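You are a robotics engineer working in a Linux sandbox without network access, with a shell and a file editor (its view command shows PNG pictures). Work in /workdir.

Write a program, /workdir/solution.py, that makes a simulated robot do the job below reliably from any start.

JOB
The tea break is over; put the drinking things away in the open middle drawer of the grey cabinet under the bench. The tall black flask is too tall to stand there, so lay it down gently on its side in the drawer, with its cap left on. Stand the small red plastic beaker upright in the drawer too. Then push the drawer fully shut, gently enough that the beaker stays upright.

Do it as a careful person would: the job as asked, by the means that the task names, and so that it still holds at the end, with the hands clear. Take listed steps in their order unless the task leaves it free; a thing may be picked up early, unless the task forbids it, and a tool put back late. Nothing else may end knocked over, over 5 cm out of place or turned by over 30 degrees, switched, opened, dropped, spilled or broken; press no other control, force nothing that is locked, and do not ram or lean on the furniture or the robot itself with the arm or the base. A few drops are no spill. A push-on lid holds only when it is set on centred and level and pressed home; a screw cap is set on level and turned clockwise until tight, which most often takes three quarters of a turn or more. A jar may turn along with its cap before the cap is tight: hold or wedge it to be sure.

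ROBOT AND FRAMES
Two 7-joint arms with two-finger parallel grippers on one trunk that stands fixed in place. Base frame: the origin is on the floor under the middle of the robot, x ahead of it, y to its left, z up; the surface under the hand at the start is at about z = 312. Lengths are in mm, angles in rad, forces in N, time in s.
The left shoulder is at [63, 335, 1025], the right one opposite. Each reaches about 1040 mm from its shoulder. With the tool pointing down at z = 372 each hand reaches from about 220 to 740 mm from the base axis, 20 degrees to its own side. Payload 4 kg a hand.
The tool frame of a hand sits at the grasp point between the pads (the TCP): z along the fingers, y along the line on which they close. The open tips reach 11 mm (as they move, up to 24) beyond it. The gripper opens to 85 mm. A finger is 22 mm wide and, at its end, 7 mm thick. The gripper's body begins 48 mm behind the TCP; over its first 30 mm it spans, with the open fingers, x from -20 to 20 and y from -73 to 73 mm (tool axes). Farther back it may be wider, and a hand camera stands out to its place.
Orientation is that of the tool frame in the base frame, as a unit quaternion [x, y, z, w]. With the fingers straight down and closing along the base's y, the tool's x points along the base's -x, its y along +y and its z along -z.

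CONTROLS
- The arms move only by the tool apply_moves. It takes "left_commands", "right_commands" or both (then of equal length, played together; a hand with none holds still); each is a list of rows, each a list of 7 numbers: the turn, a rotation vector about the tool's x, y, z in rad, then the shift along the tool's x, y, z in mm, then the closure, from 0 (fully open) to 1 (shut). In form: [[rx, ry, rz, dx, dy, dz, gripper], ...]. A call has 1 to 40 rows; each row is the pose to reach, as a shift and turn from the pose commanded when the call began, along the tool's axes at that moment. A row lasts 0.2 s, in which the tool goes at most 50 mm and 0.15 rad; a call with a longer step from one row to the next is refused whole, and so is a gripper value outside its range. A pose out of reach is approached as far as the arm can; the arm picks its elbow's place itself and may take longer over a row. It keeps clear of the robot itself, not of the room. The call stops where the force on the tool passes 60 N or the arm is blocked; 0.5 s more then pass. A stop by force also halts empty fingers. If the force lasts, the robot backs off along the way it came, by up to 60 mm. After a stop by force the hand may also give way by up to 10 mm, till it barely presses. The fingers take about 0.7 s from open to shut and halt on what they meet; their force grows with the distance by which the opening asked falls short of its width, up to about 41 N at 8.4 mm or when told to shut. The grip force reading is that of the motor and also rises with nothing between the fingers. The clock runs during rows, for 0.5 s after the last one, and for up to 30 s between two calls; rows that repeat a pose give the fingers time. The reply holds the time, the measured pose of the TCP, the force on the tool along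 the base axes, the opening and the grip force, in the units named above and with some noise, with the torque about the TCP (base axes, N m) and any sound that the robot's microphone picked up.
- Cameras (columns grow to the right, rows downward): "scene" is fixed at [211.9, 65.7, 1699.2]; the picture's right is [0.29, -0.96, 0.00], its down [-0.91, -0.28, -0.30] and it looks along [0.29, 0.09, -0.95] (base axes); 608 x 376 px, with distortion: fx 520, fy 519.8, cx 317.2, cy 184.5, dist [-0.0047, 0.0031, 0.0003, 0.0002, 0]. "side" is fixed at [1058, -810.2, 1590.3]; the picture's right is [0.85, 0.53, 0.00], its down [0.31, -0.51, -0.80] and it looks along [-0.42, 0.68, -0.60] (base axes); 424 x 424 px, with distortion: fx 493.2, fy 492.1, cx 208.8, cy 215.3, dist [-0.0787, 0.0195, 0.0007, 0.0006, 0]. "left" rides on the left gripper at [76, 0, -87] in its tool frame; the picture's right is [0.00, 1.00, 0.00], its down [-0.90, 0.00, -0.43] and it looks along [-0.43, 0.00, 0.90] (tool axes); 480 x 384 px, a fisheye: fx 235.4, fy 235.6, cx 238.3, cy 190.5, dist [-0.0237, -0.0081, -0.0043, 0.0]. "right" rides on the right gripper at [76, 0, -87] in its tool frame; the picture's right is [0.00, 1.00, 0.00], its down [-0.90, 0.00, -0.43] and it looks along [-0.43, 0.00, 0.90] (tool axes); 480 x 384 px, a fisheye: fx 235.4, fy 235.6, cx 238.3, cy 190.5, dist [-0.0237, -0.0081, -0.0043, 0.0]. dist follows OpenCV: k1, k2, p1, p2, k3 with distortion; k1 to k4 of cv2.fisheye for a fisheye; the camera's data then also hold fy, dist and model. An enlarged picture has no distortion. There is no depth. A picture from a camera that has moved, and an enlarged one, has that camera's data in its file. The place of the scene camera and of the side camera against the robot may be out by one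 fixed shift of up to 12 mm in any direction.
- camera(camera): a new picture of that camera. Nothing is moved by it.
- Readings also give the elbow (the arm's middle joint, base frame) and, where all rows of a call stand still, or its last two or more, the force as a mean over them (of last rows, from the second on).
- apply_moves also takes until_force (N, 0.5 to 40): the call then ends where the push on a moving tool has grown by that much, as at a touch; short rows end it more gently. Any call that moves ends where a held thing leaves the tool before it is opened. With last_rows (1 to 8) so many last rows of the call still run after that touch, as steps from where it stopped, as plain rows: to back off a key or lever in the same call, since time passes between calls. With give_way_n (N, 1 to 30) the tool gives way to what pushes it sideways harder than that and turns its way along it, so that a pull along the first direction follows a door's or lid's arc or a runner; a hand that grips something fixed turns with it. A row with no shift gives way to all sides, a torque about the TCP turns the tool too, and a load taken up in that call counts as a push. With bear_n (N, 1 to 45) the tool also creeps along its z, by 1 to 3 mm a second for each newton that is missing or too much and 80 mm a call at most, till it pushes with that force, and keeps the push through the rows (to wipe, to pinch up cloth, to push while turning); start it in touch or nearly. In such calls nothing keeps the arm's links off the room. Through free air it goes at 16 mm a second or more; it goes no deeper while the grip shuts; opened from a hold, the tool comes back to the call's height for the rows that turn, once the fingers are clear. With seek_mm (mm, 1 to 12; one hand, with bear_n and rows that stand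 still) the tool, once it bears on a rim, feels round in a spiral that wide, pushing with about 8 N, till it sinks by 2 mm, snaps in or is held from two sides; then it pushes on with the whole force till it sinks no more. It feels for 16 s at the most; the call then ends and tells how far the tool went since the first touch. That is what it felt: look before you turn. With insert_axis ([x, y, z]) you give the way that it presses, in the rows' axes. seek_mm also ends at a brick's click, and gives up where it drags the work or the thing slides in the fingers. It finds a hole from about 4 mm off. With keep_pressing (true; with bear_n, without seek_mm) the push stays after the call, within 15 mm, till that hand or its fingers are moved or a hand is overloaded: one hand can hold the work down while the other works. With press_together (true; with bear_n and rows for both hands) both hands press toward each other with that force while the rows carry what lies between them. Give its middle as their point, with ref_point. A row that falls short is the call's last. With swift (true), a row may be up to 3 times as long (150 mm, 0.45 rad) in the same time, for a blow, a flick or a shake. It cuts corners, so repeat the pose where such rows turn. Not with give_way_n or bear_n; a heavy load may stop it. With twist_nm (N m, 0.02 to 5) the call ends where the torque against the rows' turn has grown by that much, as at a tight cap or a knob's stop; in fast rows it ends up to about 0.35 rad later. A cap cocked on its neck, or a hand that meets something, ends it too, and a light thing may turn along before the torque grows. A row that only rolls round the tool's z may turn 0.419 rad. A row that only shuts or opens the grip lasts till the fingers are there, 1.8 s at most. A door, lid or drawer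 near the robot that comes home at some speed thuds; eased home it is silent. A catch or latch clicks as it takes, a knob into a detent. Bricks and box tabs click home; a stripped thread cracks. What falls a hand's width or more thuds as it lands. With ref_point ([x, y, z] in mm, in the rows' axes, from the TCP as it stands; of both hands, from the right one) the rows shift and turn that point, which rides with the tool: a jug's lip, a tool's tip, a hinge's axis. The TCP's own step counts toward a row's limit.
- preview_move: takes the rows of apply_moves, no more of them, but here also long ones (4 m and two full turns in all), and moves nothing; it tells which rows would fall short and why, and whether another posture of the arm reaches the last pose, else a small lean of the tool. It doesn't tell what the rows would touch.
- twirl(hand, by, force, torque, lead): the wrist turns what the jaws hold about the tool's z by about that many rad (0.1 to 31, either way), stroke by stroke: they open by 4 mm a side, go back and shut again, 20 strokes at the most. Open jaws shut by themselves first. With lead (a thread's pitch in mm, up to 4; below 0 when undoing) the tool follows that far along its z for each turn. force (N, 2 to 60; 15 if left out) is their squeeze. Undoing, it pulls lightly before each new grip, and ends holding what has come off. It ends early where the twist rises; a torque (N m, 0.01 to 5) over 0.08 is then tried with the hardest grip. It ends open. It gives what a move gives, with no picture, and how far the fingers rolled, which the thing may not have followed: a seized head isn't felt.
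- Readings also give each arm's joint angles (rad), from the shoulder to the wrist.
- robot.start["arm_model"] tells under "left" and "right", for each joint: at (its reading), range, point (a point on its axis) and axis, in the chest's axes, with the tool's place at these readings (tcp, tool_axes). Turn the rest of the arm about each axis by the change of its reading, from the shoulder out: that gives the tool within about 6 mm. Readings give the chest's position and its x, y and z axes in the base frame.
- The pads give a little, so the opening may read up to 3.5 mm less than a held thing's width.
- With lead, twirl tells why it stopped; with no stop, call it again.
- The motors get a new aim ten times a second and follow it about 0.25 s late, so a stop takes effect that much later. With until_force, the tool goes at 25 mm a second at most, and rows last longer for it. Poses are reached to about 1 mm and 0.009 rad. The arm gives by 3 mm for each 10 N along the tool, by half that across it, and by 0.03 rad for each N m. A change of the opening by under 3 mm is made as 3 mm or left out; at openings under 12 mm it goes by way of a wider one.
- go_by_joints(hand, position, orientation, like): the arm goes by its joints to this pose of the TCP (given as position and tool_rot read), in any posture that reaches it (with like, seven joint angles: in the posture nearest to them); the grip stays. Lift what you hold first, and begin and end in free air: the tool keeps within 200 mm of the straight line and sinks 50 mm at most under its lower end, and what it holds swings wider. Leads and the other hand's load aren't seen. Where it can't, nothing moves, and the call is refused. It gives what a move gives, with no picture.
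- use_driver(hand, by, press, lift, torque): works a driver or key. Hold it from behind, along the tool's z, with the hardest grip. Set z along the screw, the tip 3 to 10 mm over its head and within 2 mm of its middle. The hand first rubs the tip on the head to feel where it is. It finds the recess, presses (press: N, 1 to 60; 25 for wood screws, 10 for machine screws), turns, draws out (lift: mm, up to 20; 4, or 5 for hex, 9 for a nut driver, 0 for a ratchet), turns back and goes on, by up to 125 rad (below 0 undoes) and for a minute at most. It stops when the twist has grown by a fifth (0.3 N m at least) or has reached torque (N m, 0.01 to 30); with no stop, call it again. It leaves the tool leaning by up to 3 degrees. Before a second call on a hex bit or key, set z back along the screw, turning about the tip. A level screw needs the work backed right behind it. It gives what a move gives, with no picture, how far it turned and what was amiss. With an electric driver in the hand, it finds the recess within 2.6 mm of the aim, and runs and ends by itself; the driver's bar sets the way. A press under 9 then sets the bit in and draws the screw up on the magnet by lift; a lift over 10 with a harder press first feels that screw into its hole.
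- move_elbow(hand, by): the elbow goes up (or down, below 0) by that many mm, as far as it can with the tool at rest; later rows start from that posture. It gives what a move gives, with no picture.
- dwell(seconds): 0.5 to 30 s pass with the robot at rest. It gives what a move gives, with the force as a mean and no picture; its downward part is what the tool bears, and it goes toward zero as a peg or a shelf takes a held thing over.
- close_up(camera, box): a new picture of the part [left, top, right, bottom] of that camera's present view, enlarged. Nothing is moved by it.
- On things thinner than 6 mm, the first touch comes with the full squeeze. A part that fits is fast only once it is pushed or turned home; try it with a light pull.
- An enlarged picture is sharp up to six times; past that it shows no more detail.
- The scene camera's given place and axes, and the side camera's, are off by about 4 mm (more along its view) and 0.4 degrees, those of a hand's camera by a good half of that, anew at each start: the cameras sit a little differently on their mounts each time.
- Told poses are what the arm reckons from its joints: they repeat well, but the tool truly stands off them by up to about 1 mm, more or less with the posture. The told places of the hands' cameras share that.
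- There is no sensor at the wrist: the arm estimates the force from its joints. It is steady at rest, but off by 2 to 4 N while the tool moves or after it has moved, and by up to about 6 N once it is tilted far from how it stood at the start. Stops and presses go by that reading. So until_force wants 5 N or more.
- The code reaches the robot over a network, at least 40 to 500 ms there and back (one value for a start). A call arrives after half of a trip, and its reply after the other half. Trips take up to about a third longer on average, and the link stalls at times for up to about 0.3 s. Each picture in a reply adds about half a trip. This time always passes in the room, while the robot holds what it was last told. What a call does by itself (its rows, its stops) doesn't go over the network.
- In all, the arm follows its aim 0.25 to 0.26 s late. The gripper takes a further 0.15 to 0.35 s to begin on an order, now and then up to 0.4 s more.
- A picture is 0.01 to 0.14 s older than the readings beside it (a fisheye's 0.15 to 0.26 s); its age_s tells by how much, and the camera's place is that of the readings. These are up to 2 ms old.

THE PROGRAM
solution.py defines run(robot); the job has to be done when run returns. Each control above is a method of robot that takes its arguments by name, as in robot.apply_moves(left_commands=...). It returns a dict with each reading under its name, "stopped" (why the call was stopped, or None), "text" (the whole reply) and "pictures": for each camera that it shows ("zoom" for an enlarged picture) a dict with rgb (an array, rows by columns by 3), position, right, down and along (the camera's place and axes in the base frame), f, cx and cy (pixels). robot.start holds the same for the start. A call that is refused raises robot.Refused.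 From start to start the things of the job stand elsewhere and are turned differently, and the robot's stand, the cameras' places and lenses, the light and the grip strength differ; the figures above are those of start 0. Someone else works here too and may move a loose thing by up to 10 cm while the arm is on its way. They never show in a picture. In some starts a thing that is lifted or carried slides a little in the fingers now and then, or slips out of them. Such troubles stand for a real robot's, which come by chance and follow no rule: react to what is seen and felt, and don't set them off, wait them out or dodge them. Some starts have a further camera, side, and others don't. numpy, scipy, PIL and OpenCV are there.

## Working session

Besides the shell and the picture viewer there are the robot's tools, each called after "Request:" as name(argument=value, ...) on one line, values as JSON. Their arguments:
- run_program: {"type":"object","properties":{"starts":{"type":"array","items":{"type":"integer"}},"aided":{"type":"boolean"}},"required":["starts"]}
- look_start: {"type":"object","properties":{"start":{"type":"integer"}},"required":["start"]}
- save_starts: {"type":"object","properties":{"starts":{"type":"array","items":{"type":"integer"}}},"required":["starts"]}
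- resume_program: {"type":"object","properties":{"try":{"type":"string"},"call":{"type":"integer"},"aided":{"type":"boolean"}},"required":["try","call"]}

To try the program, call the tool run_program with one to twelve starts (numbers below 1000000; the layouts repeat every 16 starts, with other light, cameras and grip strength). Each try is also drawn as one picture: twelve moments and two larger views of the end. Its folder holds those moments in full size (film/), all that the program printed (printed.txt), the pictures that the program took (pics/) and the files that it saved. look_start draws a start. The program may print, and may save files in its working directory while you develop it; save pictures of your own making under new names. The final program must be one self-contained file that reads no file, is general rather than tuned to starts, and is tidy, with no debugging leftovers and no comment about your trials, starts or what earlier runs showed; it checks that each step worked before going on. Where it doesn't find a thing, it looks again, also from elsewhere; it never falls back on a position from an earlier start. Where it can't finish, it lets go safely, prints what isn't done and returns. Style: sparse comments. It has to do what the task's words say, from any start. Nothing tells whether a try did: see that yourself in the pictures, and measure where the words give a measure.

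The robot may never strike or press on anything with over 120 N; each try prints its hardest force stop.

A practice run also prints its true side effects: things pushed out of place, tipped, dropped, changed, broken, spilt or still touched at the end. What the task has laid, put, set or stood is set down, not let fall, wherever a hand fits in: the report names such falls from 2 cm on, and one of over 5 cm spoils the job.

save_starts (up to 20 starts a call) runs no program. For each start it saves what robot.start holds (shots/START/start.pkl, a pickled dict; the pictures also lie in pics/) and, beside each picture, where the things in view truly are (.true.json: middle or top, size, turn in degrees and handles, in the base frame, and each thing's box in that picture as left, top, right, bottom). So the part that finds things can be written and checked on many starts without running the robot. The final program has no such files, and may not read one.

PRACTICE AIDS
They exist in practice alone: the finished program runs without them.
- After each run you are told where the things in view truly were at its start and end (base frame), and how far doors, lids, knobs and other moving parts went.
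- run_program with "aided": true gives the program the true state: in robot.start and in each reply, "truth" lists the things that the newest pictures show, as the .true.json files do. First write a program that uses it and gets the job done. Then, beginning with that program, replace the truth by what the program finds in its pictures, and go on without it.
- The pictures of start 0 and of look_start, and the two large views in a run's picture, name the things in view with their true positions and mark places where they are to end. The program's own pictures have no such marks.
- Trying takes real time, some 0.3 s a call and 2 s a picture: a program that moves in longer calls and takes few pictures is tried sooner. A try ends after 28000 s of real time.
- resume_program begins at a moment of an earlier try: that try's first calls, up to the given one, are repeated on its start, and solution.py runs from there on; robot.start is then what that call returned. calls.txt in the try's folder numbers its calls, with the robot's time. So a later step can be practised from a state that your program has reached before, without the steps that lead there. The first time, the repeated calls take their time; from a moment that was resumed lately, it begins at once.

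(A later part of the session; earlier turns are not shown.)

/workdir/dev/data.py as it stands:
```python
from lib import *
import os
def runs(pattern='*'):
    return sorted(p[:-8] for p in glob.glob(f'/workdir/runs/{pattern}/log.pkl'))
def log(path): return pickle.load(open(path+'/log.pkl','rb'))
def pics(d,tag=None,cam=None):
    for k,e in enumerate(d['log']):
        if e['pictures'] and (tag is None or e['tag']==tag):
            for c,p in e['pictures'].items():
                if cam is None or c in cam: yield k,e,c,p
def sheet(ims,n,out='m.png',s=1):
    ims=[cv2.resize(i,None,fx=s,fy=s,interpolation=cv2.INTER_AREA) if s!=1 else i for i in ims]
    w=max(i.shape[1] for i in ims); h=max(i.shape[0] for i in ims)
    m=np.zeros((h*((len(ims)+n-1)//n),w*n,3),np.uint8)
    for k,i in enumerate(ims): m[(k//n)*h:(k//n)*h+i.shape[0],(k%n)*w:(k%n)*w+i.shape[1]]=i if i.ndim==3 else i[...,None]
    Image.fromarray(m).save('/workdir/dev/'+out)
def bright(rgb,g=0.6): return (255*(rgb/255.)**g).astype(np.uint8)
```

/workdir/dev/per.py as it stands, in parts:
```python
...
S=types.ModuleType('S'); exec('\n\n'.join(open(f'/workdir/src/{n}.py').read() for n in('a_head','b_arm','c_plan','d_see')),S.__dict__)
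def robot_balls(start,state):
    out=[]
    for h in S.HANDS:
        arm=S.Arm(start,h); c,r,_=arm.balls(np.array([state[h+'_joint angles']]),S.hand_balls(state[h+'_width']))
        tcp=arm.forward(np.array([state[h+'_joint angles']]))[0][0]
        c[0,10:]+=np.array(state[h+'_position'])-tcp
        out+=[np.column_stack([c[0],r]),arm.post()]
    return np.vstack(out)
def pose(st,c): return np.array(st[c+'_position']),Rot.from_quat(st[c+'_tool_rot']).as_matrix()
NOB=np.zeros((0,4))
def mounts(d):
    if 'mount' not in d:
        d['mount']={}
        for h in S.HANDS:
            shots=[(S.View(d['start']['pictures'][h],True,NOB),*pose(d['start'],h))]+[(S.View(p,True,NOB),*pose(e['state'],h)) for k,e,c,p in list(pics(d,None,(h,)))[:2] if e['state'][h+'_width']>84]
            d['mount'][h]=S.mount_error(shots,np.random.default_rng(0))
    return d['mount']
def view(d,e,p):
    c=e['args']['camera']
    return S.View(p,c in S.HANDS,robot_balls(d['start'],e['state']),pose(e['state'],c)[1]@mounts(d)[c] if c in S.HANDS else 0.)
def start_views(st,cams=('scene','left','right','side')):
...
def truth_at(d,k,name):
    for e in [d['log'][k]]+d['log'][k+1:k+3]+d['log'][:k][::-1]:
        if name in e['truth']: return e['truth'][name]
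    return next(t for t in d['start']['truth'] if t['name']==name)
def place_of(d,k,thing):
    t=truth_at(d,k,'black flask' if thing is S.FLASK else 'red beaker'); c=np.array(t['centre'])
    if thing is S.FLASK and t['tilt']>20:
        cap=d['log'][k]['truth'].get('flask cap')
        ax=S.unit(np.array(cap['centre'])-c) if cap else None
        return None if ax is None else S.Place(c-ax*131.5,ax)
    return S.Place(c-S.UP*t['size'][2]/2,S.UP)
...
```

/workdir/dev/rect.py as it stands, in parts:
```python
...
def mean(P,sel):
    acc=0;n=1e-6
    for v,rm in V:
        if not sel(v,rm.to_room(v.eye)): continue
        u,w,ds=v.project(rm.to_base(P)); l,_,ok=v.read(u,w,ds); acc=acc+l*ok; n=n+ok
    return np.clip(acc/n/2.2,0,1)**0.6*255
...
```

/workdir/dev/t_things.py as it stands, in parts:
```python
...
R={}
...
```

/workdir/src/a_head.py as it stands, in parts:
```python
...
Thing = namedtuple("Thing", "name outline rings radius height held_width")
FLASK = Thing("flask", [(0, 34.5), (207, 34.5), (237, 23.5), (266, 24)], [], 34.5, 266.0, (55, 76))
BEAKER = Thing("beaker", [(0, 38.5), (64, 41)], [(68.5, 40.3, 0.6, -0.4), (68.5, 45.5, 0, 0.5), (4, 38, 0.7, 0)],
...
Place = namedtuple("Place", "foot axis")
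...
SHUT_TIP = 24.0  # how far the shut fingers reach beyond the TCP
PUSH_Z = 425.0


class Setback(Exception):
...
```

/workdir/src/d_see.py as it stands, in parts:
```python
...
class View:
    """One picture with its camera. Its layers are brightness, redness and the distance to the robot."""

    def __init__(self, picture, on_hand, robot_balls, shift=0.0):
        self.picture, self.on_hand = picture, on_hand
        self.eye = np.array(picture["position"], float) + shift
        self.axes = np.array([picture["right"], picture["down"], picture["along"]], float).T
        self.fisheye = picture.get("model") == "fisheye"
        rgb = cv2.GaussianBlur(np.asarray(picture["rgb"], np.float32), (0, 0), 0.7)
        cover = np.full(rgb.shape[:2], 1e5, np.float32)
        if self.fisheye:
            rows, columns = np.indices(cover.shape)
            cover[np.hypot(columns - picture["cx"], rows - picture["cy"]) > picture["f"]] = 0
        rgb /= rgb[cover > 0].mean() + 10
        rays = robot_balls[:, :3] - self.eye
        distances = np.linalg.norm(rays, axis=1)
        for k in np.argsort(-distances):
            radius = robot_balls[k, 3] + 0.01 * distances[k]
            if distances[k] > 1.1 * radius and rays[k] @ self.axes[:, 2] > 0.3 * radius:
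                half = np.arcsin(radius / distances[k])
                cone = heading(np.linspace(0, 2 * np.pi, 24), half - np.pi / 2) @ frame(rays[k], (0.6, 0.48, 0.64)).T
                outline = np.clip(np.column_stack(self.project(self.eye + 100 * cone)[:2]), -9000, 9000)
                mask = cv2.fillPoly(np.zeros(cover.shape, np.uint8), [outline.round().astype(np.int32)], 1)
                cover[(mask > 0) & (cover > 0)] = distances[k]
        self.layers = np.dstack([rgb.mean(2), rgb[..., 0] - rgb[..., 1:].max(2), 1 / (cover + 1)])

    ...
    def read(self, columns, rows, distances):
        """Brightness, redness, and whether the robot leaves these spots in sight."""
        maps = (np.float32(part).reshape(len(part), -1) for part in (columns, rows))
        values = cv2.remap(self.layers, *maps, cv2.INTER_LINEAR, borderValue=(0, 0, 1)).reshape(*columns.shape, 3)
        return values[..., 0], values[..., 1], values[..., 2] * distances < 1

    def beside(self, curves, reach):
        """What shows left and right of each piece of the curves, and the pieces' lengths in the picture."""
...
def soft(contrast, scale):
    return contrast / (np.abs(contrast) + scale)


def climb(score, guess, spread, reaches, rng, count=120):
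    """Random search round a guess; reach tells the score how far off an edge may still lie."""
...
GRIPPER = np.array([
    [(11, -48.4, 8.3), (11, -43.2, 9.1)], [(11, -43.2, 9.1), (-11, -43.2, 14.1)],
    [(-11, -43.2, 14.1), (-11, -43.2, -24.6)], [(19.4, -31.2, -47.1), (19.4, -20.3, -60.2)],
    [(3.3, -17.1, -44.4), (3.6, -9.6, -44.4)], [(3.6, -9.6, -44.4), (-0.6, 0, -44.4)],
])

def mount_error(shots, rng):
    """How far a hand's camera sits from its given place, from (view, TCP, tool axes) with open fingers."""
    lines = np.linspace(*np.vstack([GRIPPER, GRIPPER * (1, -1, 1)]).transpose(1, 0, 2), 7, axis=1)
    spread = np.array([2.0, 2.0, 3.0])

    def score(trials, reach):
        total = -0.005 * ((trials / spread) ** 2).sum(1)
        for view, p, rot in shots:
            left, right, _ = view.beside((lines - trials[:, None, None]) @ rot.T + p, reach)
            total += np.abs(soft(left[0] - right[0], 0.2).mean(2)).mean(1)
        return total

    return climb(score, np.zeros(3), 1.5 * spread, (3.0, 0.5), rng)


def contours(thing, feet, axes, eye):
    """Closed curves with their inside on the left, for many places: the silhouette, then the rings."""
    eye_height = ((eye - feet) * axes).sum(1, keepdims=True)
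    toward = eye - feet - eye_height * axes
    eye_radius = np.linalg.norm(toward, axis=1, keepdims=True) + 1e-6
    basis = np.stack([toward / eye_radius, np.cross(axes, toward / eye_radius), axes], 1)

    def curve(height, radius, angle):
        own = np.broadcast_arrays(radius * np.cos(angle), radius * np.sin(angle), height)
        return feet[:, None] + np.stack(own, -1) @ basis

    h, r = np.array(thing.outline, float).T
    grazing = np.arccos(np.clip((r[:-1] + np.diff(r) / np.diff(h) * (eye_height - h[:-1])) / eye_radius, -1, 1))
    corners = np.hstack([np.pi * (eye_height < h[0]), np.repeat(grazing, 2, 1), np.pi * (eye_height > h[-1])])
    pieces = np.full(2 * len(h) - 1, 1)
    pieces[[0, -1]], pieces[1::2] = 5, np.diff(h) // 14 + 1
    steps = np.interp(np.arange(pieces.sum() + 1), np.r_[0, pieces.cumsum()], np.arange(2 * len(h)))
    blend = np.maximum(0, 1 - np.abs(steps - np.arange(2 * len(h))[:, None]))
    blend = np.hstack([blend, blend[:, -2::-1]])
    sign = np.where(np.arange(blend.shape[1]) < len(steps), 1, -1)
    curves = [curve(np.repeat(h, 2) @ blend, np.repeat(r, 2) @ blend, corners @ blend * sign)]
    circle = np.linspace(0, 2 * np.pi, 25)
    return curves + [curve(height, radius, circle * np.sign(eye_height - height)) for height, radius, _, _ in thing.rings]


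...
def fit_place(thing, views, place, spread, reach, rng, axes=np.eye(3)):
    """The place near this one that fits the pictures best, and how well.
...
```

```bash
cd /workdir/dev; cat > t5.py <<'E'
from per import *
rng=np.random.default_rng(0)
for r in runs('007_start1[79]')+runs('009_start2[1356]'):
    d=log(r)
    for h in ('right',):
        shots=[(S.View(d['start']['pictures'][h],True,NOB),*pose(d['start'],h))]+[(S.View(p,True,NOB),*pose(e['state'],h)) for k,e,c,p in pics(d,None,(h,)) if e['state'][h+'_width']>84]
        print(r[-7:],h,mounts(d)[h].round(1),'|',*[S.mount_error([s],rng).round(1) for s in shots[:3]+shots[-1:]],'| eye',*[((s[0].eye-s[1])@s[2]-(76,0,-87)).round(1) for s in shots[:3]+shots[-1:]])
E
python3 t5.py
```

```text
start17 right [ 3.4  0.9 -3.1] | [ 2.3  0.9 -3.4] [ 2.4 -0.3 -1.8] [ 3.4  1.6 -2.3] [ 3.4  0.5 -2.9] | eye [ 0.2 -0.2  0.7] [-0.7  0.7 -0. ] [-1.2 -0.6 -0.2] [-0.7  0.1  0.5]
start19 right [-1.2  3.9  2.4] | [-0.4  4.3  1.3] [0.1 2.4 2.1] [1.9 4.  5.4] [-0.9  3.   1.8] | eye [-0.2 -0.9  0.6] [-0.1  0.7 -0.4] [-1.5 -0.1 -0.5] [-0.4  0.5  0.7]
start21 right [ 3.6 -1.  -1.7] | [ 3.6 -0.5 -1.6] [ 2.9 -1.6 -1.8] [ 3.4 -1.1 -1. ] [ 2.4 -1.  -1.8] | eye [-1.2 -0.2  0.8] [-0.8  1.   1.3] [-1.4  0.5  0.3] [0.2 0.3 1. ]
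start23 right [ 2.3  2.6 -1.3] | [ 1.5  2.7 -1.3] [ 0.7  2.6 -0.4] [4.3 2.6 1.7] [ 1.   1.2 -0.7] | eye [-0.7 -0.3  0.7] [ 0.2 -0.3  0.1] [-1.1  0.3 -0.1] [-0.   1.   0.6]
start25 right [-0.4  1.1  2.6] | [-2.5  1.   2.9] [0.3 0.6 2.3] [-0.1  1.3  6.1] [-2.   0.9  2.8] | eye [-0.1  0.   0.2] [-1.1  0.   0.1] [-0.7 -0.3 -0.3] [-0.6  0.1  0.2]
start26 right [ 3.1 -1.6 -5.8] | [ 2.9 -1.8 -5.5] [ 2.3 -0.9 -5.9] [ 3.5 -2.1 -5.1] [ 2.2 -1.2 -5.3] | eye [-0.6  0.5  1. ] [-0.6 -0.3  1.4] [-1.6  0.6  0.5] [ 0.1 -0.   0.8]
```

```bash
cd /workdir; python3 - <<'E'
s=open('src/d_see.py').read()
s=s.replace("    def __init__(self, picture, on_hand, robot_balls, shift=0.0):\n        self.picture, self.on_hand = picture, on_hand\n","    def __init__(self, picture, robot_balls, hand_eye=None):\n        self.picture, self.on_hand = picture, hand_eye is not None\n")
s=s.replace('np.array(picture["position"], float) + shift','hand_eye if self.on_hand else np.array(picture["position"], float)')
a=s.index("def mount_error("); b=s.index("def contours(")
s=s[:a]+'''def fit_mount(shots, rng):
    """Where a hand's camera sits in the tool frame, from (picture, TCP, tool axes) with the fingers open."""
    lines = np.linspace(*np.vstack([GRIPPER, GRIPPER * (1, -1, 1)]).transpose(1, 0, 2), 7, axis=1)
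    views = [View(picture, np.zeros((0, 4)), rot @ MOUNT) for picture, _, rot in shots]
    spread = np.array([2.0, 2.0, 3.0])

    def score(trials, reach):
        total = -0.005 * ((trials / spread) ** 2).sum(1)
        for view, (_, _, rot) in zip(views, shots):
            left, right, _ = view.beside((lines - trials[:, None, None]) @ rot.T, reach)
            total += np.abs(soft(left[0] - right[0], 0.2).mean(2)).mean(1)
        return total

    return MOUNT + climb(score, np.zeros(3), 1.5 * spread, (3.0, 0.5), rng)


'''.replace("(picture, TCP, tool axes)","(picture, tool axes)").replace("picture, _, rot","picture, rot").replace("(_, _, rot)","(_, rot)")+s[b:]
open('src/d_see.py','w').write(s)
s=open('src/a_head.py').read()
s=s.replace("PUSH_Z = 425.0\n","PUSH_Z = 425.0\nMOUNT = np.array([76.0, 0.0, -87.0])  # a hand camera's nominal place in the tool frame\n")
s=s.replace("[(0, 34.5), (207, 34.5), (237, 23.5), (266, 24)]","[(0, 34), (207, 34), (237, 23.2), (266, 23.7)]")
open('src/a_head.py','w').write(s)
s=open('dev/per.py').read()
s=s.replace("(S.View(d['start']['pictures'][h],True,NOB),*pose(d['start'],h))","(d['start']['pictures'][h],pose(d['start'],h)[1])").replace("(S.View(p,True,NOB),*pose(e['state'],h))","(p,pose(e['state'],h)[1])").replace("S.mount_error","S.fit_mount")
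s=s.replace("S.View(p,c in S.HANDS,robot_balls(d['start'],e['state']),pose(e['state'],c)[1]@mounts(d)[c] if c in S.HANDS else 0.)","S.View(p,robot_balls(d['start'],e['state']),pose(e['state'],c)[0]+pose(e['state'],c)[1]@mounts(d)[c] if c in S.HANDS else None)")
open('dev/per.py','w').write(s)
E
cd dev; cat > t_hand.py <<'E'
from per import *
rng=np.random.default_rng(0); R={}
for r in runs(sys.argv[1]):
    d=log(r)
    for T,spread in((S.FLASK,(7,1.5,5,0,.06,.01)),(S.BEAKER,(3,1.5,5,.02,.07,0))):
        L=list(pics(d,'see_'+T.name,S.HANDS))
        if not L: continue
        k,e,c,p=L[-1]; P,Rt=pose(e['state'],c); tr=place_of(d,k,T); held=S.Place((tr.foot-P)@Rt,tr.axis@Rt)
        for tag in('lifted','above','low'):
            for k,e,c,p in pics(d,tag+'_'+T.name):
                P,Rt=pose(e['state'],c); v=view(d,e,p); t=truth_at(d,k,'black flask' if T is S.FLASK else 'red beaker')
                pl,f=S.fit_place(T,[v],S.Place(P+Rt@held.foot,Rt@held.axis),spread,6.,rng,Rt)
                mid=pl.foot+pl.axis*t['size'][2]/2; tilt=np.degrees(np.arccos(pl.axis[2]))
                row=[*((mid-t['centre'])@Rt),tilt-t['tilt'],f]; R.setdefault((T.name,tag),[]).append(row)
                if np.abs(row[:4]).max()>5: print(r[-7:],T.name,tag,np.round(row,2))
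for k,v in R.items(): v=np.array(v); print(k,len(v),'med',np.median(v,0),'std',v.std(0),'minfit',v[:,4].min().round(2))
E
python3 t_hand.py '00[79]*' & python3 t_things.py '00[79]*' 2>&1 | grep -v 'scene only'; wait
```

```text
start17 flask lifted [-9.86 -3.84  3.82  0.91  0.52]
start19 flask lifted [10.53  2.42  1.38  2.42  0.58]
start19 flask above [ 5.6  -1.25  2.27 -0.51  0.64]
start18 beaker above [-6.2   6.12  3.08 11.77  0.45]
start18 beaker low [-3.76  5.43 -0.19  8.76  0.44]
start20 flask lifted [-6.11 -1.7  -0.49  1.72  0.52]
start20 flask low [ 8.44  0.75  1.55 -1.38  0.69]
start21 flask lifted [3.25 0.75 5.72 3.86 0.57]
start21 beaker above [ 4.45 -2.18 -5.06  1.36  0.46]
start22 beaker lifted [ 6.61 -3.19 -5.45  0.73  0.46]
start22 beaker above [ 6.13 -1.98 -3.36  0.58  0.45]
start22 beaker low [ 5.98 -1.57 -2.94  0.95  0.4 ]
start24 beaker low [-6.06  6.15  1.73  8.93  0.42]
start25 flask low [ 5.19 -0.07  0.73 -1.28  0.66]
start26 beaker lifted [ 4.5  -2.1  -5.74  0.66  0.52]
('flask', 'lifted') 10 med [ 2.81 -0.03  2.12  2.07  0.51] std [5.38 1.63 2.03 1.31 0.04] minfit 0.46
('flask', 'above') 10 med [ 2.44 -0.33  1.82 -1.62  0.67] std [1.8  0.88 0.72 0.99 0.02] minfit 0.64
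('flask', 'low') 10 med [ 2.99 -0.25  2.37 -1.57  0.67] std [2.71 0.89 0.72 0.72 0.01] minfit 0.66
('beaker', 'lifted') 10 med [ 4.38 -1.94 -3.78  0.63  0.52] std [0.92 1.84 1.1  1.02 0.04] minfit 0.46
('beaker', 'above') 10 med [ 3.87 -1.37 -3.84  1.35  0.46] std [3.22 2.71 2.19 3.24 0.01] minfit 0.45
('beaker', 'low') 10 med [ 3.59  0.9  -2.46  1.09  0.42] std [3.63 2.53 1.93 3.16 0.02] minfit 0.39
09_start26 beaker parked [ 5.14 -7.05  0.  ] 0 0.5
('flask', 'parked') 14 err med/max 3.1 5.4 ang 0.0 fit min/med 0.52 0.57 t 0.5 bias [ 2.3 -0.7  0.5] std [1.6 1.8 0. ]
('flask', 'near0') 10 err med/max 3.0 7.0 ang 0.0 fit min/med 0.55 0.64 t 0.2 bias [ 0.5 -0.6  2.8] std [0.  1.1 1.7]
('flask', 'near1') 10 err med/max 3.5 5.9 ang 0.0 fit min/med 0.59 0.63 t 0.2 bias [ 0.5 -0.4  3.4] std [0.  1.  2.2]
('flask', 'near2') 10 err med/max 1.2 4.0 ang 0.0 fit min/med 0.45 0.52 t 0.2 bias [ 0.5 -0.4  0.8] std [0.  1.1 1.2]
('flask', 'put') 10 err med/max 2.6 4.7 ang 0.6 fit min/med 0.74 0.77 t 0.7 bias [2.4 0.9 0.2] std [1.4 1.1 0.5]
('beaker', 'parked') 14 err med/max 4.1 8.7 ang 0.0 fit min/med 0.42 0.45 t 0.7 bias [ 3.6 -0.2  0. ] std [1.7 3.2 0. ]
('beaker', 'near0') 10 err med/max 2.3 4.7 ang 0.0 fit min/med 0.49 0.54 t 0.3 bias [ 2.1  0.5 -0. ] std [1.1 0.7 0.2]
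('beaker', 'near1') 10 err med/max 2.5 4.9 ang 0.0 fit min/med 0.46 0.54 t 0.3 bias [2.4 0.5 0. ] std [0.9 0.6 0.2]
('beaker', 'near2') 10 err med/max 2.8 5.5 ang 0.0 fit min/med 0.4 0.46 t 0.3 bias [2.7 0.1 0. ] std [1.  0.7 0.4]
('beaker', 'put') 10 err med/max 1.6 3.9 ang 0.0 fit min/med 0.37 0.42 t 0.3 bias [-0.9 -0.8  0. ] std [0.6 1.5 0. ]
```

```bash
cd /workdir; ls; wc -l src/*; cat src/a_head.py src/b_arm.py
```

```text
dev
pics
runs
shots
solution.py
src
start0
  112 src/a_head.py
   76 src/b_arm.py
  221 src/c_plan.py
  293 src/d_see.py
  289 src/e_job0.py
  991 total
"""Lay the flask and stand the beaker in the open drawer, then push the drawer shut.

Lengths are in mm. The room frame has its origin on the floor under the middle of the
cabinet's face, x into the cabinet, y to the left and z up. Its place is found in pictures.
"""
from collections import namedtuple
from itertools import product

import cv2
import numpy as np
from scipy.ndimage import maximum_filter1d
from scipy.spatial.transform import Rotation

UP = np.array([0.0, 0.0, 1.0])
HANDS = ("left", "right")

BENCH_Z, BENCH_EDGE = 780.0, -30.0
DRAWER_Z, WALL_TOP, PANEL_TOP = 312.0, 423.0, 458.0
INNER_HALF, WALL, PANEL, PANEL_HALF = 165.5, 12.0, 18.0, 207.0
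INNER_FRONT = 31.0

# Boxes are x0, x1, y0, y1, z0, z1: the furniture in the room frame, the trunk in the base frame.
FURNITURE = [
    (BENCH_EDGE - 12, 1000, -700, 2500, 690, BENCH_Z),
    (-30, 1000, 230, 2500, 0, 700),
    (-30, 1000, -700, -230, 0, 700),
    (0, 600, -230, 230, 0, 700),
    (-44, 0, -85, 85, 512, 526),  # top drawer's handle
    (-22, 284, -513, -107, BENCH_Z, 952),  # crate
    (285, 1000, -700, 350, BENCH_Z, 835),  # cases
    (265, 1000, 350, 2500, BENCH_Z, 885),
    (400, 1000, -700, 2500, BENCH_Z, 1020),
    (250, 1000, 950, 2500, BENCH_Z, 1400),
]
TRUNK = [
    (-95, 175, -465, 465, 685, 742),
    (-85, 85, -85, 85, 0, 700),
    (-230, 230, -230, 230, 0, 160),
    (-95, -15, -40, 40, 740, 1600),
    (-130, 70, -130, 130, 1440, 1700),
]

# Both things are round. Outline and rings are (height, radius) from the foot up; a ring also
# tells how much redder and how much brighter it looks inside than outside.
Thing = namedtuple("Thing", "name outline rings radius height held_width")
FLASK = Thing("flask", [(0, 34), (207, 34), (237, 23.2), (266, 23.7)], [], 34.5, 266.0, (55, 76))
BEAKER = Thing("beaker", [(0, 38.5), (64, 41)], [(68.5, 40.3, 0.6, -0.4), (68.5, 45.5, 0, 0.5), (4, 38, 0.7, 0)],
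               45.5, 68.0, (0.8, 14))
Place = namedtuple("Place", "foot axis")
FLASK_GRIP = 132.0  # height of the grip above the flask's foot
PINCH_RADIUS, PINCH_DEPTH = 40.0, 28.0  # the beaker is taken by its wall
SHUT_TIP = 24.0  # how far the shut fingers reach beyond the TCP
PUSH_Z = 425.0
MOUNT = np.array([76.0, 0.0, -87.0])  # a hand camera's nominal place in the tool frame


class Setback(Exception):
    """A step did not work as planned."""


def unit(v):
    v = np.asarray(v, float)
    return v / (np.linalg.norm(v, axis=-1, keepdims=True) + 1e-12)


def heading(angle, dip=0.0):
    """Unit vector at this angle round z, dipping below the horizontal."""
    angle, dip = np.broadcast_arrays(angle, dip)
    return np.stack([np.cos(angle) * np.cos(dip), np.sin(angle) * np.cos(dip), -np.sin(dip)], -1)


def frame(z, x_hint):
    z = unit(z)
    y = unit(np.cross(z, x_hint))
    return np.stack([np.cross(y, z), y, z], -1)


def turn(rotvec):
    return Rotation.from_rotvec(rotvec).as_matrix()


def rotvec(matrix):
    return Rotation.from_matrix(matrix).as_rotvec()


class Room:
    """Where the cabinet stands, and how far its drawer is out."""

    def __init__(self, x, y, yaw, gap):
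        self.origin = np.array([x, y, 0.0])
        self.yaw, self.gap = yaw, gap
        self.axes = turn(UP * yaw)

    def to_base(self, p):
        return np.asarray(p, float) @ self.axes.T + self.origin

    def to_room(self, p):
        return (np.asarray(p, float) - self.origin) @ self.axes

    @staticmethod
    def drawer_boxes(gap):
        outer = INNER_HALF + WALL
        return [
            (-gap, PANEL - gap, -PANEL_HALF, PANEL_HALF, 280, PANEL_TOP),
            (-44 - gap, -gap, -85, 85, 361, 375),
            (-gap, INNER_FRONT - gap, -outer, outer, 280, WALL_TOP),
            (-gap, 50, INNER_HALF, outer, 280, WALL_TOP),
            (-gap, 50, -outer, -INNER_HALF, 280, WALL_TOP),
            (-gap, 50, -outer, outer, 280, DRAWER_Z),
        ]


# ---------------------------------------------------------------- arms

def hand_balls(width):
    """Balls (x, y, z, radius) that cover the wrist, its cameras and the gripper, in the tool frame."""
    half = width / 2
    tip = SHUT_TIP - 13 * (width / 85) ** 2
    balls = [(0, 0, -250, 56), (0, 0, -200, 48), (0, 0, -155, 48), (0, 0, -112, 46), (0, 0, -72, 27),
             (58, 27, -168, 36), (58, -27, -168, 36), (82, 0, -97, 27), (55, 0, -120, 24)]
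    for s in (-1, 1):
        balls += [(0, s * (half + 4), tip - 11, 13), (0, s * (half + 7), tip - 29, 15),
                  (0, s * (0.75 * half + 20), tip - 52, 23), (0, s * (0.4 * half + 32), -76, 27)]
    return np.array(balls, float)


class Arm:
    """Kinematics of one arm, for many postures at once."""

    def __init__(self, start, hand):
        model = start["arm_model"][hand]
        axes, chest = np.array(start["chest axes"]).T, np.array(start["chest position"])
        self.hand = hand
        self.side = 1 if hand == "left" else -1
        self.zero = np.array(model["at"])
        self.low, self.high = np.array(model["range"]).T
        self.points = np.array(model["point"]) @ axes.T + chest
        self.axes = unit(np.array(model["axis"]) @ axes.T)
        self.skew = np.cross(np.eye(3), self.axes[:, None])
        self.tcp = axes @ model["tcp"] + chest
        self.tool = axes @ np.array(model["tool_axes"]).T

    def forward(self, q):
        """TCP, tool axes, joint points and joint axes for postures q (n by 7)."""
        rot, shift = np.tile(np.eye(3), (len(q), 1, 1)), np.zeros((len(q), 3))
        points, axes = [], []
        for point, axis, k, angle in zip(self.points, self.axes, self.skew, (q - self.zero).T):
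            points.append(rot @ point + shift)
            axes.append(rot @ axis)
            angle = angle[:, None, None]
            rot = rot @ (np.eye(3) + np.sin(angle) * k + (1 - np.cos(angle)) * (k @ k))
            shift = points[-1] - rot @ point
        return rot @ self.tcp + shift, rot @ self.tool, np.stack(points, 1), np.stack(axes, 1)

    def solve(self, q, p, rot, rounds, damping=1e-4):
        """Least joint motion toward tool poses; also tells which of them were reached."""
        for k in range(rounds + 1):
            tcp, tool, points, axes = self.forward(q)
            error = np.hstack([(p - tcp) / 500, rotvec(rot @ tool.transpose(0, 2, 1))])
            if k == rounds:
                return q, np.abs(error).max(1) < 0.004
            jac = np.concatenate([np.cross(axes, tcp[:, None] - points) / 500, axes], 2)
            square = jac.transpose(0, 2, 1) @ jac + damping * np.eye(6)
            step = (jac @ np.linalg.solve(square, error[..., None]))[..., 0]
            step /= np.maximum(1, np.abs(step).max(1, keepdims=True) / 0.5)
            q = np.clip(q + step, self.low + 0.1, self.high - 0.1)

    def slack(self, q):
        """Angle left to the nearest joint limit."""
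        return np.minimum(q - self.low, self.high - q).min(-1)

    def balls(self, q, tool_balls):
        """Centres and radii of balls over the upper arm (5), the forearm (5) and the hand."""
        tcp, tool, points, _ = self.forward(q)
        shoulder, elbow, wrist = points[:, 1, None], points[:, 3, None], points[:, 5, None]
        share = np.linspace(0.2, 1, 5)[:, None]
        centres = np.concatenate([shoulder + share * (elbow - shoulder), elbow + share * (wrist - elbow),
                                  tcp[:, None] + tool_balls[:, :3] @ tool.transpose(0, 2, 1)], 1)
        radii = np.r_[68, 60, 62, 70, 78, 68, 54, 50, 60, 68, tool_balls[:, 3]]
        return centres, radii, tool

    def post(self):
        """Balls over the arm's foot and shoulder."""
        shoulder = self.points[1]
        return np.array([[*self.points[0, :2], shoulder[2] - drop, radius]
                         for drop, radius in ((0, 78), (70, 66), (140, 56), (210, 58))])
```

```bash
cd /workdir; cat src/c_plan.py
```

```text
# ---------------------------------------------------------------- planning

def box_distance(points, boxes):
    x, y, z = np.moveaxis(points.astype(np.float32), -1, 0).copy()
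    nearest = np.full(x.shape, 1e4, np.float32)
    for x0, x1, y0, y1, z0, z1 in np.array(boxes, np.float32):
        a, b, c = np.maximum(x0 - x, x - x1), np.maximum(y0 - y, y - y1), np.maximum(z0 - z, z - z1)
        inside = np.minimum(np.maximum(np.maximum(a, b), c), 0)
        outside = np.sqrt(np.maximum(a, 0) ** 2 + np.maximum(b, 0) ** 2 + np.maximum(c, 0) ** 2)
        nearest = np.minimum(nearest, inside + outside)
    return nearest


def ball_distance(points, balls):
    square = (points ** 2).sum(-1)[..., None] - 2 * points @ balls[:, :3].T + (balls[:, :3] ** 2).sum(1)
    return (np.sqrt(np.maximum(square, 0).astype(np.float32)) - balls[:, 3].astype(np.float32)).min(-1)


def thing_balls(thing, place, grow=0.0):
    if thing is FLASK:
        spots = [place.foot + h * place.axis for h in np.linspace(20, 243, 8)]
        return np.array([[*spot, 39 + grow] for spot in spots])
    across = frame(place.axis, (0.6, 0.48, 0.64))
    return np.array([[*(place.foot + across @ (*heading(a)[:2] * 23, h)), 26 + grow]
                     for a in np.arange(6) * np.pi / 3 for h in (18, 50)])


class Space:
    """What one arm has to keep clear of."""

    def __init__(self, arm, room, balls):
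        self.arm, self.room, self.balls = arm, room, balls

    def clearance(self, q, tool_balls, gap=None, gripper_weight=1.0):
        centres, radii, _ = self.arm.balls(q, tool_balls)
        if self.room is None:
            free = centres[..., 2] - (BENCH_Z + FLASK.height)
            free[:, :5] += 200
        else:
            drawer = self.room.drawer_boxes(self.room.gap if gap is None else gap)
            free = box_distance(self.room.to_room(centres), FURNITURE + drawer)
        free = np.minimum(free, box_distance(centres, TRUNK) - 15)
        free = np.minimum(free, ball_distance(centres, self.balls))
        free[:, 5:] = np.minimum(free[:, 5:], ball_distance(centres[:, 5:], self.arm.post()) - 10)
        own = np.linalg.norm(centres[:, 11:, None] - centres[:, None, :5:2], axis=-1) - radii[:5:2]
        free[:, 11:] = np.minimum(free[:, 11:], own.min(-1))
        free = free - radii
        free[:, :11] -= 10  # the arm's links are placed less surely than the hand
        free[:, 10:] *= np.where(tool_balls[:, 2] > -120, gripper_weight, 1)
        return free.min(1)


Stroke = namedtuple("Stroke", "cost hand option pose entry")


def plan_strokes(space, near, path, tool_balls, rng, extra=0.0, gaps=None, tries=2400):
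    """Postures from which the tool can follow straight moves, the best first.

    path is a list of (positions, rotations), one row for each option; it runs
    backward, so the posture found for its last pose is where the moves begin.
    """
    arm = space.arm
    count = len(path[0][0])
    if not count:
        return []
    option = rng.permutation(np.arange(max(tries, count)) % count)
    q = (0.2, 1.0, 0, 1.4, 0, 0.5, 0) + rng.normal(size=(len(option), 7)) * (0.8, 0.4, 0.7, 0.4, 1.3, 1.0, 1.8)
    q = np.clip(q, arm.low + 0.2, arm.high - 0.2)
    cost = (np.zeros(count) + extra)[option]
    for k, (p, rot) in enumerate(path):
        last = q
        q, ok = arm.solve(q, p[option], rot[option], 4 if k else 22, 1e-4 if k else 2e-3)
        ok &= (arm.slack(q) > 0.13) & (q[:, 3] > 0.3)
        if k:
            ok &= np.abs(q - last).max(1) < 0.6
        q, option, cost = q[ok], option[ok], cost[ok]
        if not len(q):
            return []
        free = space.clearance(q, tool_balls, gaps[k] if gaps is not None else None, 2.0)
        strain = (np.maximum(0, 1 - free / 50) ** 2 * 8 + np.maximum(0, 1 - arm.slack(q) / 0.5) ** 2 * 10
                  + np.maximum(0, 1 - q[:, 3] / 0.9) ** 2 * 10)
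        ok = free > 8
        q, option, cost = q[ok], option[ok], (cost + strain / len(path))[ok]
        if not len(q):
            return []
    cost = cost + posture_cost(arm, q) + (0 if near is None else 0.3 * travel_cost(q, near))
    p, rot = path[0]
    return [Stroke(cost[i], arm.hand, option[i], (p[option[i]], rot[option[i]]), q[i]) for i in np.argsort(cost)[:200]]


def posture_cost(arm, q):
    """Favours an elbow that stands above the line from shoulder to wrist, and an untwisted upper arm."""
    points = arm.forward(q)[2]
    line = unit(points[:, 5] - points[:, 1])
    out = points[:, 3] - points[:, 1]
    out = unit(out - line * (out * line).sum(1, keepdims=True))
    return 1 - out[:, 2] + 0.1 * q[:, 2] ** 2


def travel_cost(a, b):
    return np.linalg.norm((a - b) * (1.2, 1.2, 0.9, 0.9, 0.7, 0.7, 0.45), axis=-1)


def plan_route(space, start, goal, tool_balls, rng, upright=None):
    """Corners of a clear path in joint space, or None.

    upright is (an axis in the tool frame, the least upward part that it should keep).
    """
    arm = space.arm

    def sample(corners, count):
        share = np.linspace(0, 1, count + 1)[1:, None]
        return corners[..., :-1, None, :] + share * np.diff(corners, axis=-2)[..., None, :]

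    def cost(corners):
        q = sample(corners, 9).reshape(-1, 7)
        free = space.clearance(q, tool_balls)
        strain = np.maximum(0, 1 - free / 80) ** 2 * 3 + np.maximum(0, 10 - free) * 0.5
        rise = arm.forward(q)[1][:, 2]
        strain += 8 * np.maximum(0, rise[:, 2])  # joint moves are refused where the wrist hangs below the fingers
        if upright:
            strain += 15 * np.maximum(0, upright[1] - rise @ upright[0])
        length = travel_cost(corners[:, 1:], corners[:, :-1])
        return (length + (length + 0.2) * strain.reshape(len(corners), -1, 9).mean(2)).sum(1)

    def clear(corners):
        free = space.clearance(sample(corners, 60).reshape(-1, 7), tool_balls)
        ends = space.clearance(corners[[0, -1]], tool_balls)
        return free.min() > min(15, ends.min() - 2)

    straight = np.linspace(start, goal, 4)
    if cost(straight[None])[0] < 1.05 * travel_cost(start, goal) + 0.05 and clear(straight):
        return straight[[0, -1]]
    for spread in (0.3, 0.6, 1.0):
        best, sigma = straight[None], np.full((2, 7), spread)
        for _ in range(9):
            paths = best[rng.integers(len(best), size=70)]
            noise = (rng.normal(size=(70, 1, 7)) + rng.normal(size=(70, 2, 7))) * 0.7 * sigma
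            paths[:, 1:3] = np.clip(paths[:, 1:3] + noise, arm.low + 0.15, arm.high - 0.15)
            paths = np.concatenate([best, paths])
            best = paths[np.argsort(cost(paths))[:5]]
            sigma *= 0.75
        if clear(best[0]):
            return best[0]
    return None


def grasps(thing, standing):
    """Ways to hold the thing, as its place in the tool frame, each with a cost."""
    if thing is FLASK:
        axes = [(0.0, heading(0.0)), (2.5, heading(0.0, 0.2)) if standing else (0.5, heading(np.pi))]
        return [(cost, Place(-FLASK_GRIP * axis, axis)) for cost, axis in axes]
    ways = []
    for lean, side in product((0, 15, -15, 30, -30), (1, -1)):
        axis = turn((0, np.radians(lean), 0)) @ -UP
        pinch = np.array([0, side * PINCH_RADIUS, SHUT_TIP - PINCH_DEPTH / 2])
        ways.append((abs(lean) / 12, Place(pinch - (BEAKER.height - PINCH_DEPTH / 2) * axis, axis)))
    return ways


def holding(held, feet, axes, hints):
    """Tool poses that bring a held thing to these places; the hints set the roll about its axis."""
    own = frame(held.axis, UP if abs(held.axis[2]) < 0.7 else (0, 1, 0))
    rots = frame(axes, hints) @ own.T
    return feet - rots @ held.foot, rots


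def pick_options(held, place):
    across = frame(place.axis, UP if abs(place.axis[2]) < 0.7 else (1, 0, 0))
    hints = heading(np.radians(np.arange(0, 360, 10))) @ across.T
    return holding(held, place.foot, np.tile(place.axis, (len(hints), 1)), hints)


def rest_options(thing, held, room, taken):
    """Tool poses that rest the held thing on the drawer's floor, clear of the balls taken."""
    front = INNER_FRONT - room.gap
    places, hints, costs = [], [], []
    if thing is FLASK:
        # Along the runners, so that it does not roll when the drawer moves.
        for y, way, roll in product((-65, -45, 45, 65), (1, -1), np.radians((0, -12, 12))):
            axis = way * room.axes[:, 0]
            centre = room.to_base(((front - 44) / 2, y, DRAWER_Z + FLASK.radius))
            places.append(Place(centre - axis * FLASK.height / 2, axis))
            hints.append(turn(axis * roll) @ -UP)
            costs.append((65 - abs(y)) / 20 + 6 * abs(roll))
    else:
        for x, y, angle in product(np.linspace(front + 75, -120, 4), (-98, -80, -40, 0, 40, 80, 98), range(0, 360, 20)):
            places.append(Place(room.to_base((x, y, DRAWER_Z)), UP))
            hints.append(heading(np.radians(angle)))
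            costs.append(abs(abs(y) - 80) / 80)
    apart = np.array([(ball_distance(b[:, :3], taken) - b[:, 3]).min() for b in (thing_balls(thing, p) for p in places)])
    ok = apart > 8
    feet, axes = np.array(places).transpose(1, 0, 2)
    costs = np.array(costs) + np.maximum(0, 50 - apart) / 10
    return (*holding(held, feet[ok], axes[ok], np.array(hints)[ok]), costs[ok])


def push_options(room, rng, count=5000):
    """Spots (y, z) on the drawer's front, the tool's axes at the push's start and end, and costs."""
    y = rng.uniform(-140, 140, count)
    swing = rng.uniform(-0.7, 0.7, count)
    first_swing = swing + rng.uniform(-0.5, 0.5, count)
    dip = rng.uniform(0.4, 1.0, count)
    first_dip = rng.uniform(dip, 1.52)
    spin = turn(UP * rng.integers(8, size=(count, 1)) * np.pi / 4)
    firsts = frame(heading(room.yaw + first_swing, first_dip), UP) @ spin
    lasts = frame(heading(room.yaw + swing, dip), UP) @ spin
    costs = np.abs(y) / 200 + np.abs(swing) + np.abs(swing - first_swing) + 0.5 * (first_dip - dip)
    return np.column_stack([y, np.full(count, PUSH_Z)]), firsts, lasts, costs + 0.5 * np.abs(spin[:, 0, 1])


def push_pose(room, spot, first, last, gap):
    """Tool poses with the shut fingertips at the front of a drawer that is out by gap."""
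    share = np.clip(1 - gap / room.gap, 0, 1)
    rot = first @ turn(share * rotvec(first.transpose(0, 2, 1) @ last))
    tips = room.to_base(np.column_stack([np.full(len(spot), -gap), spot]))
    corners = np.array(list(product((-11, 11), (-7, 7), (0,)))) @ rot.transpose(0, 2, 1)
    ahead = (corners @ room.axes[:, 0]).max(1)
    return tips - ahead[:, None] * room.axes[:, 0] - SHUT_TIP * rot[..., 2], rot
```

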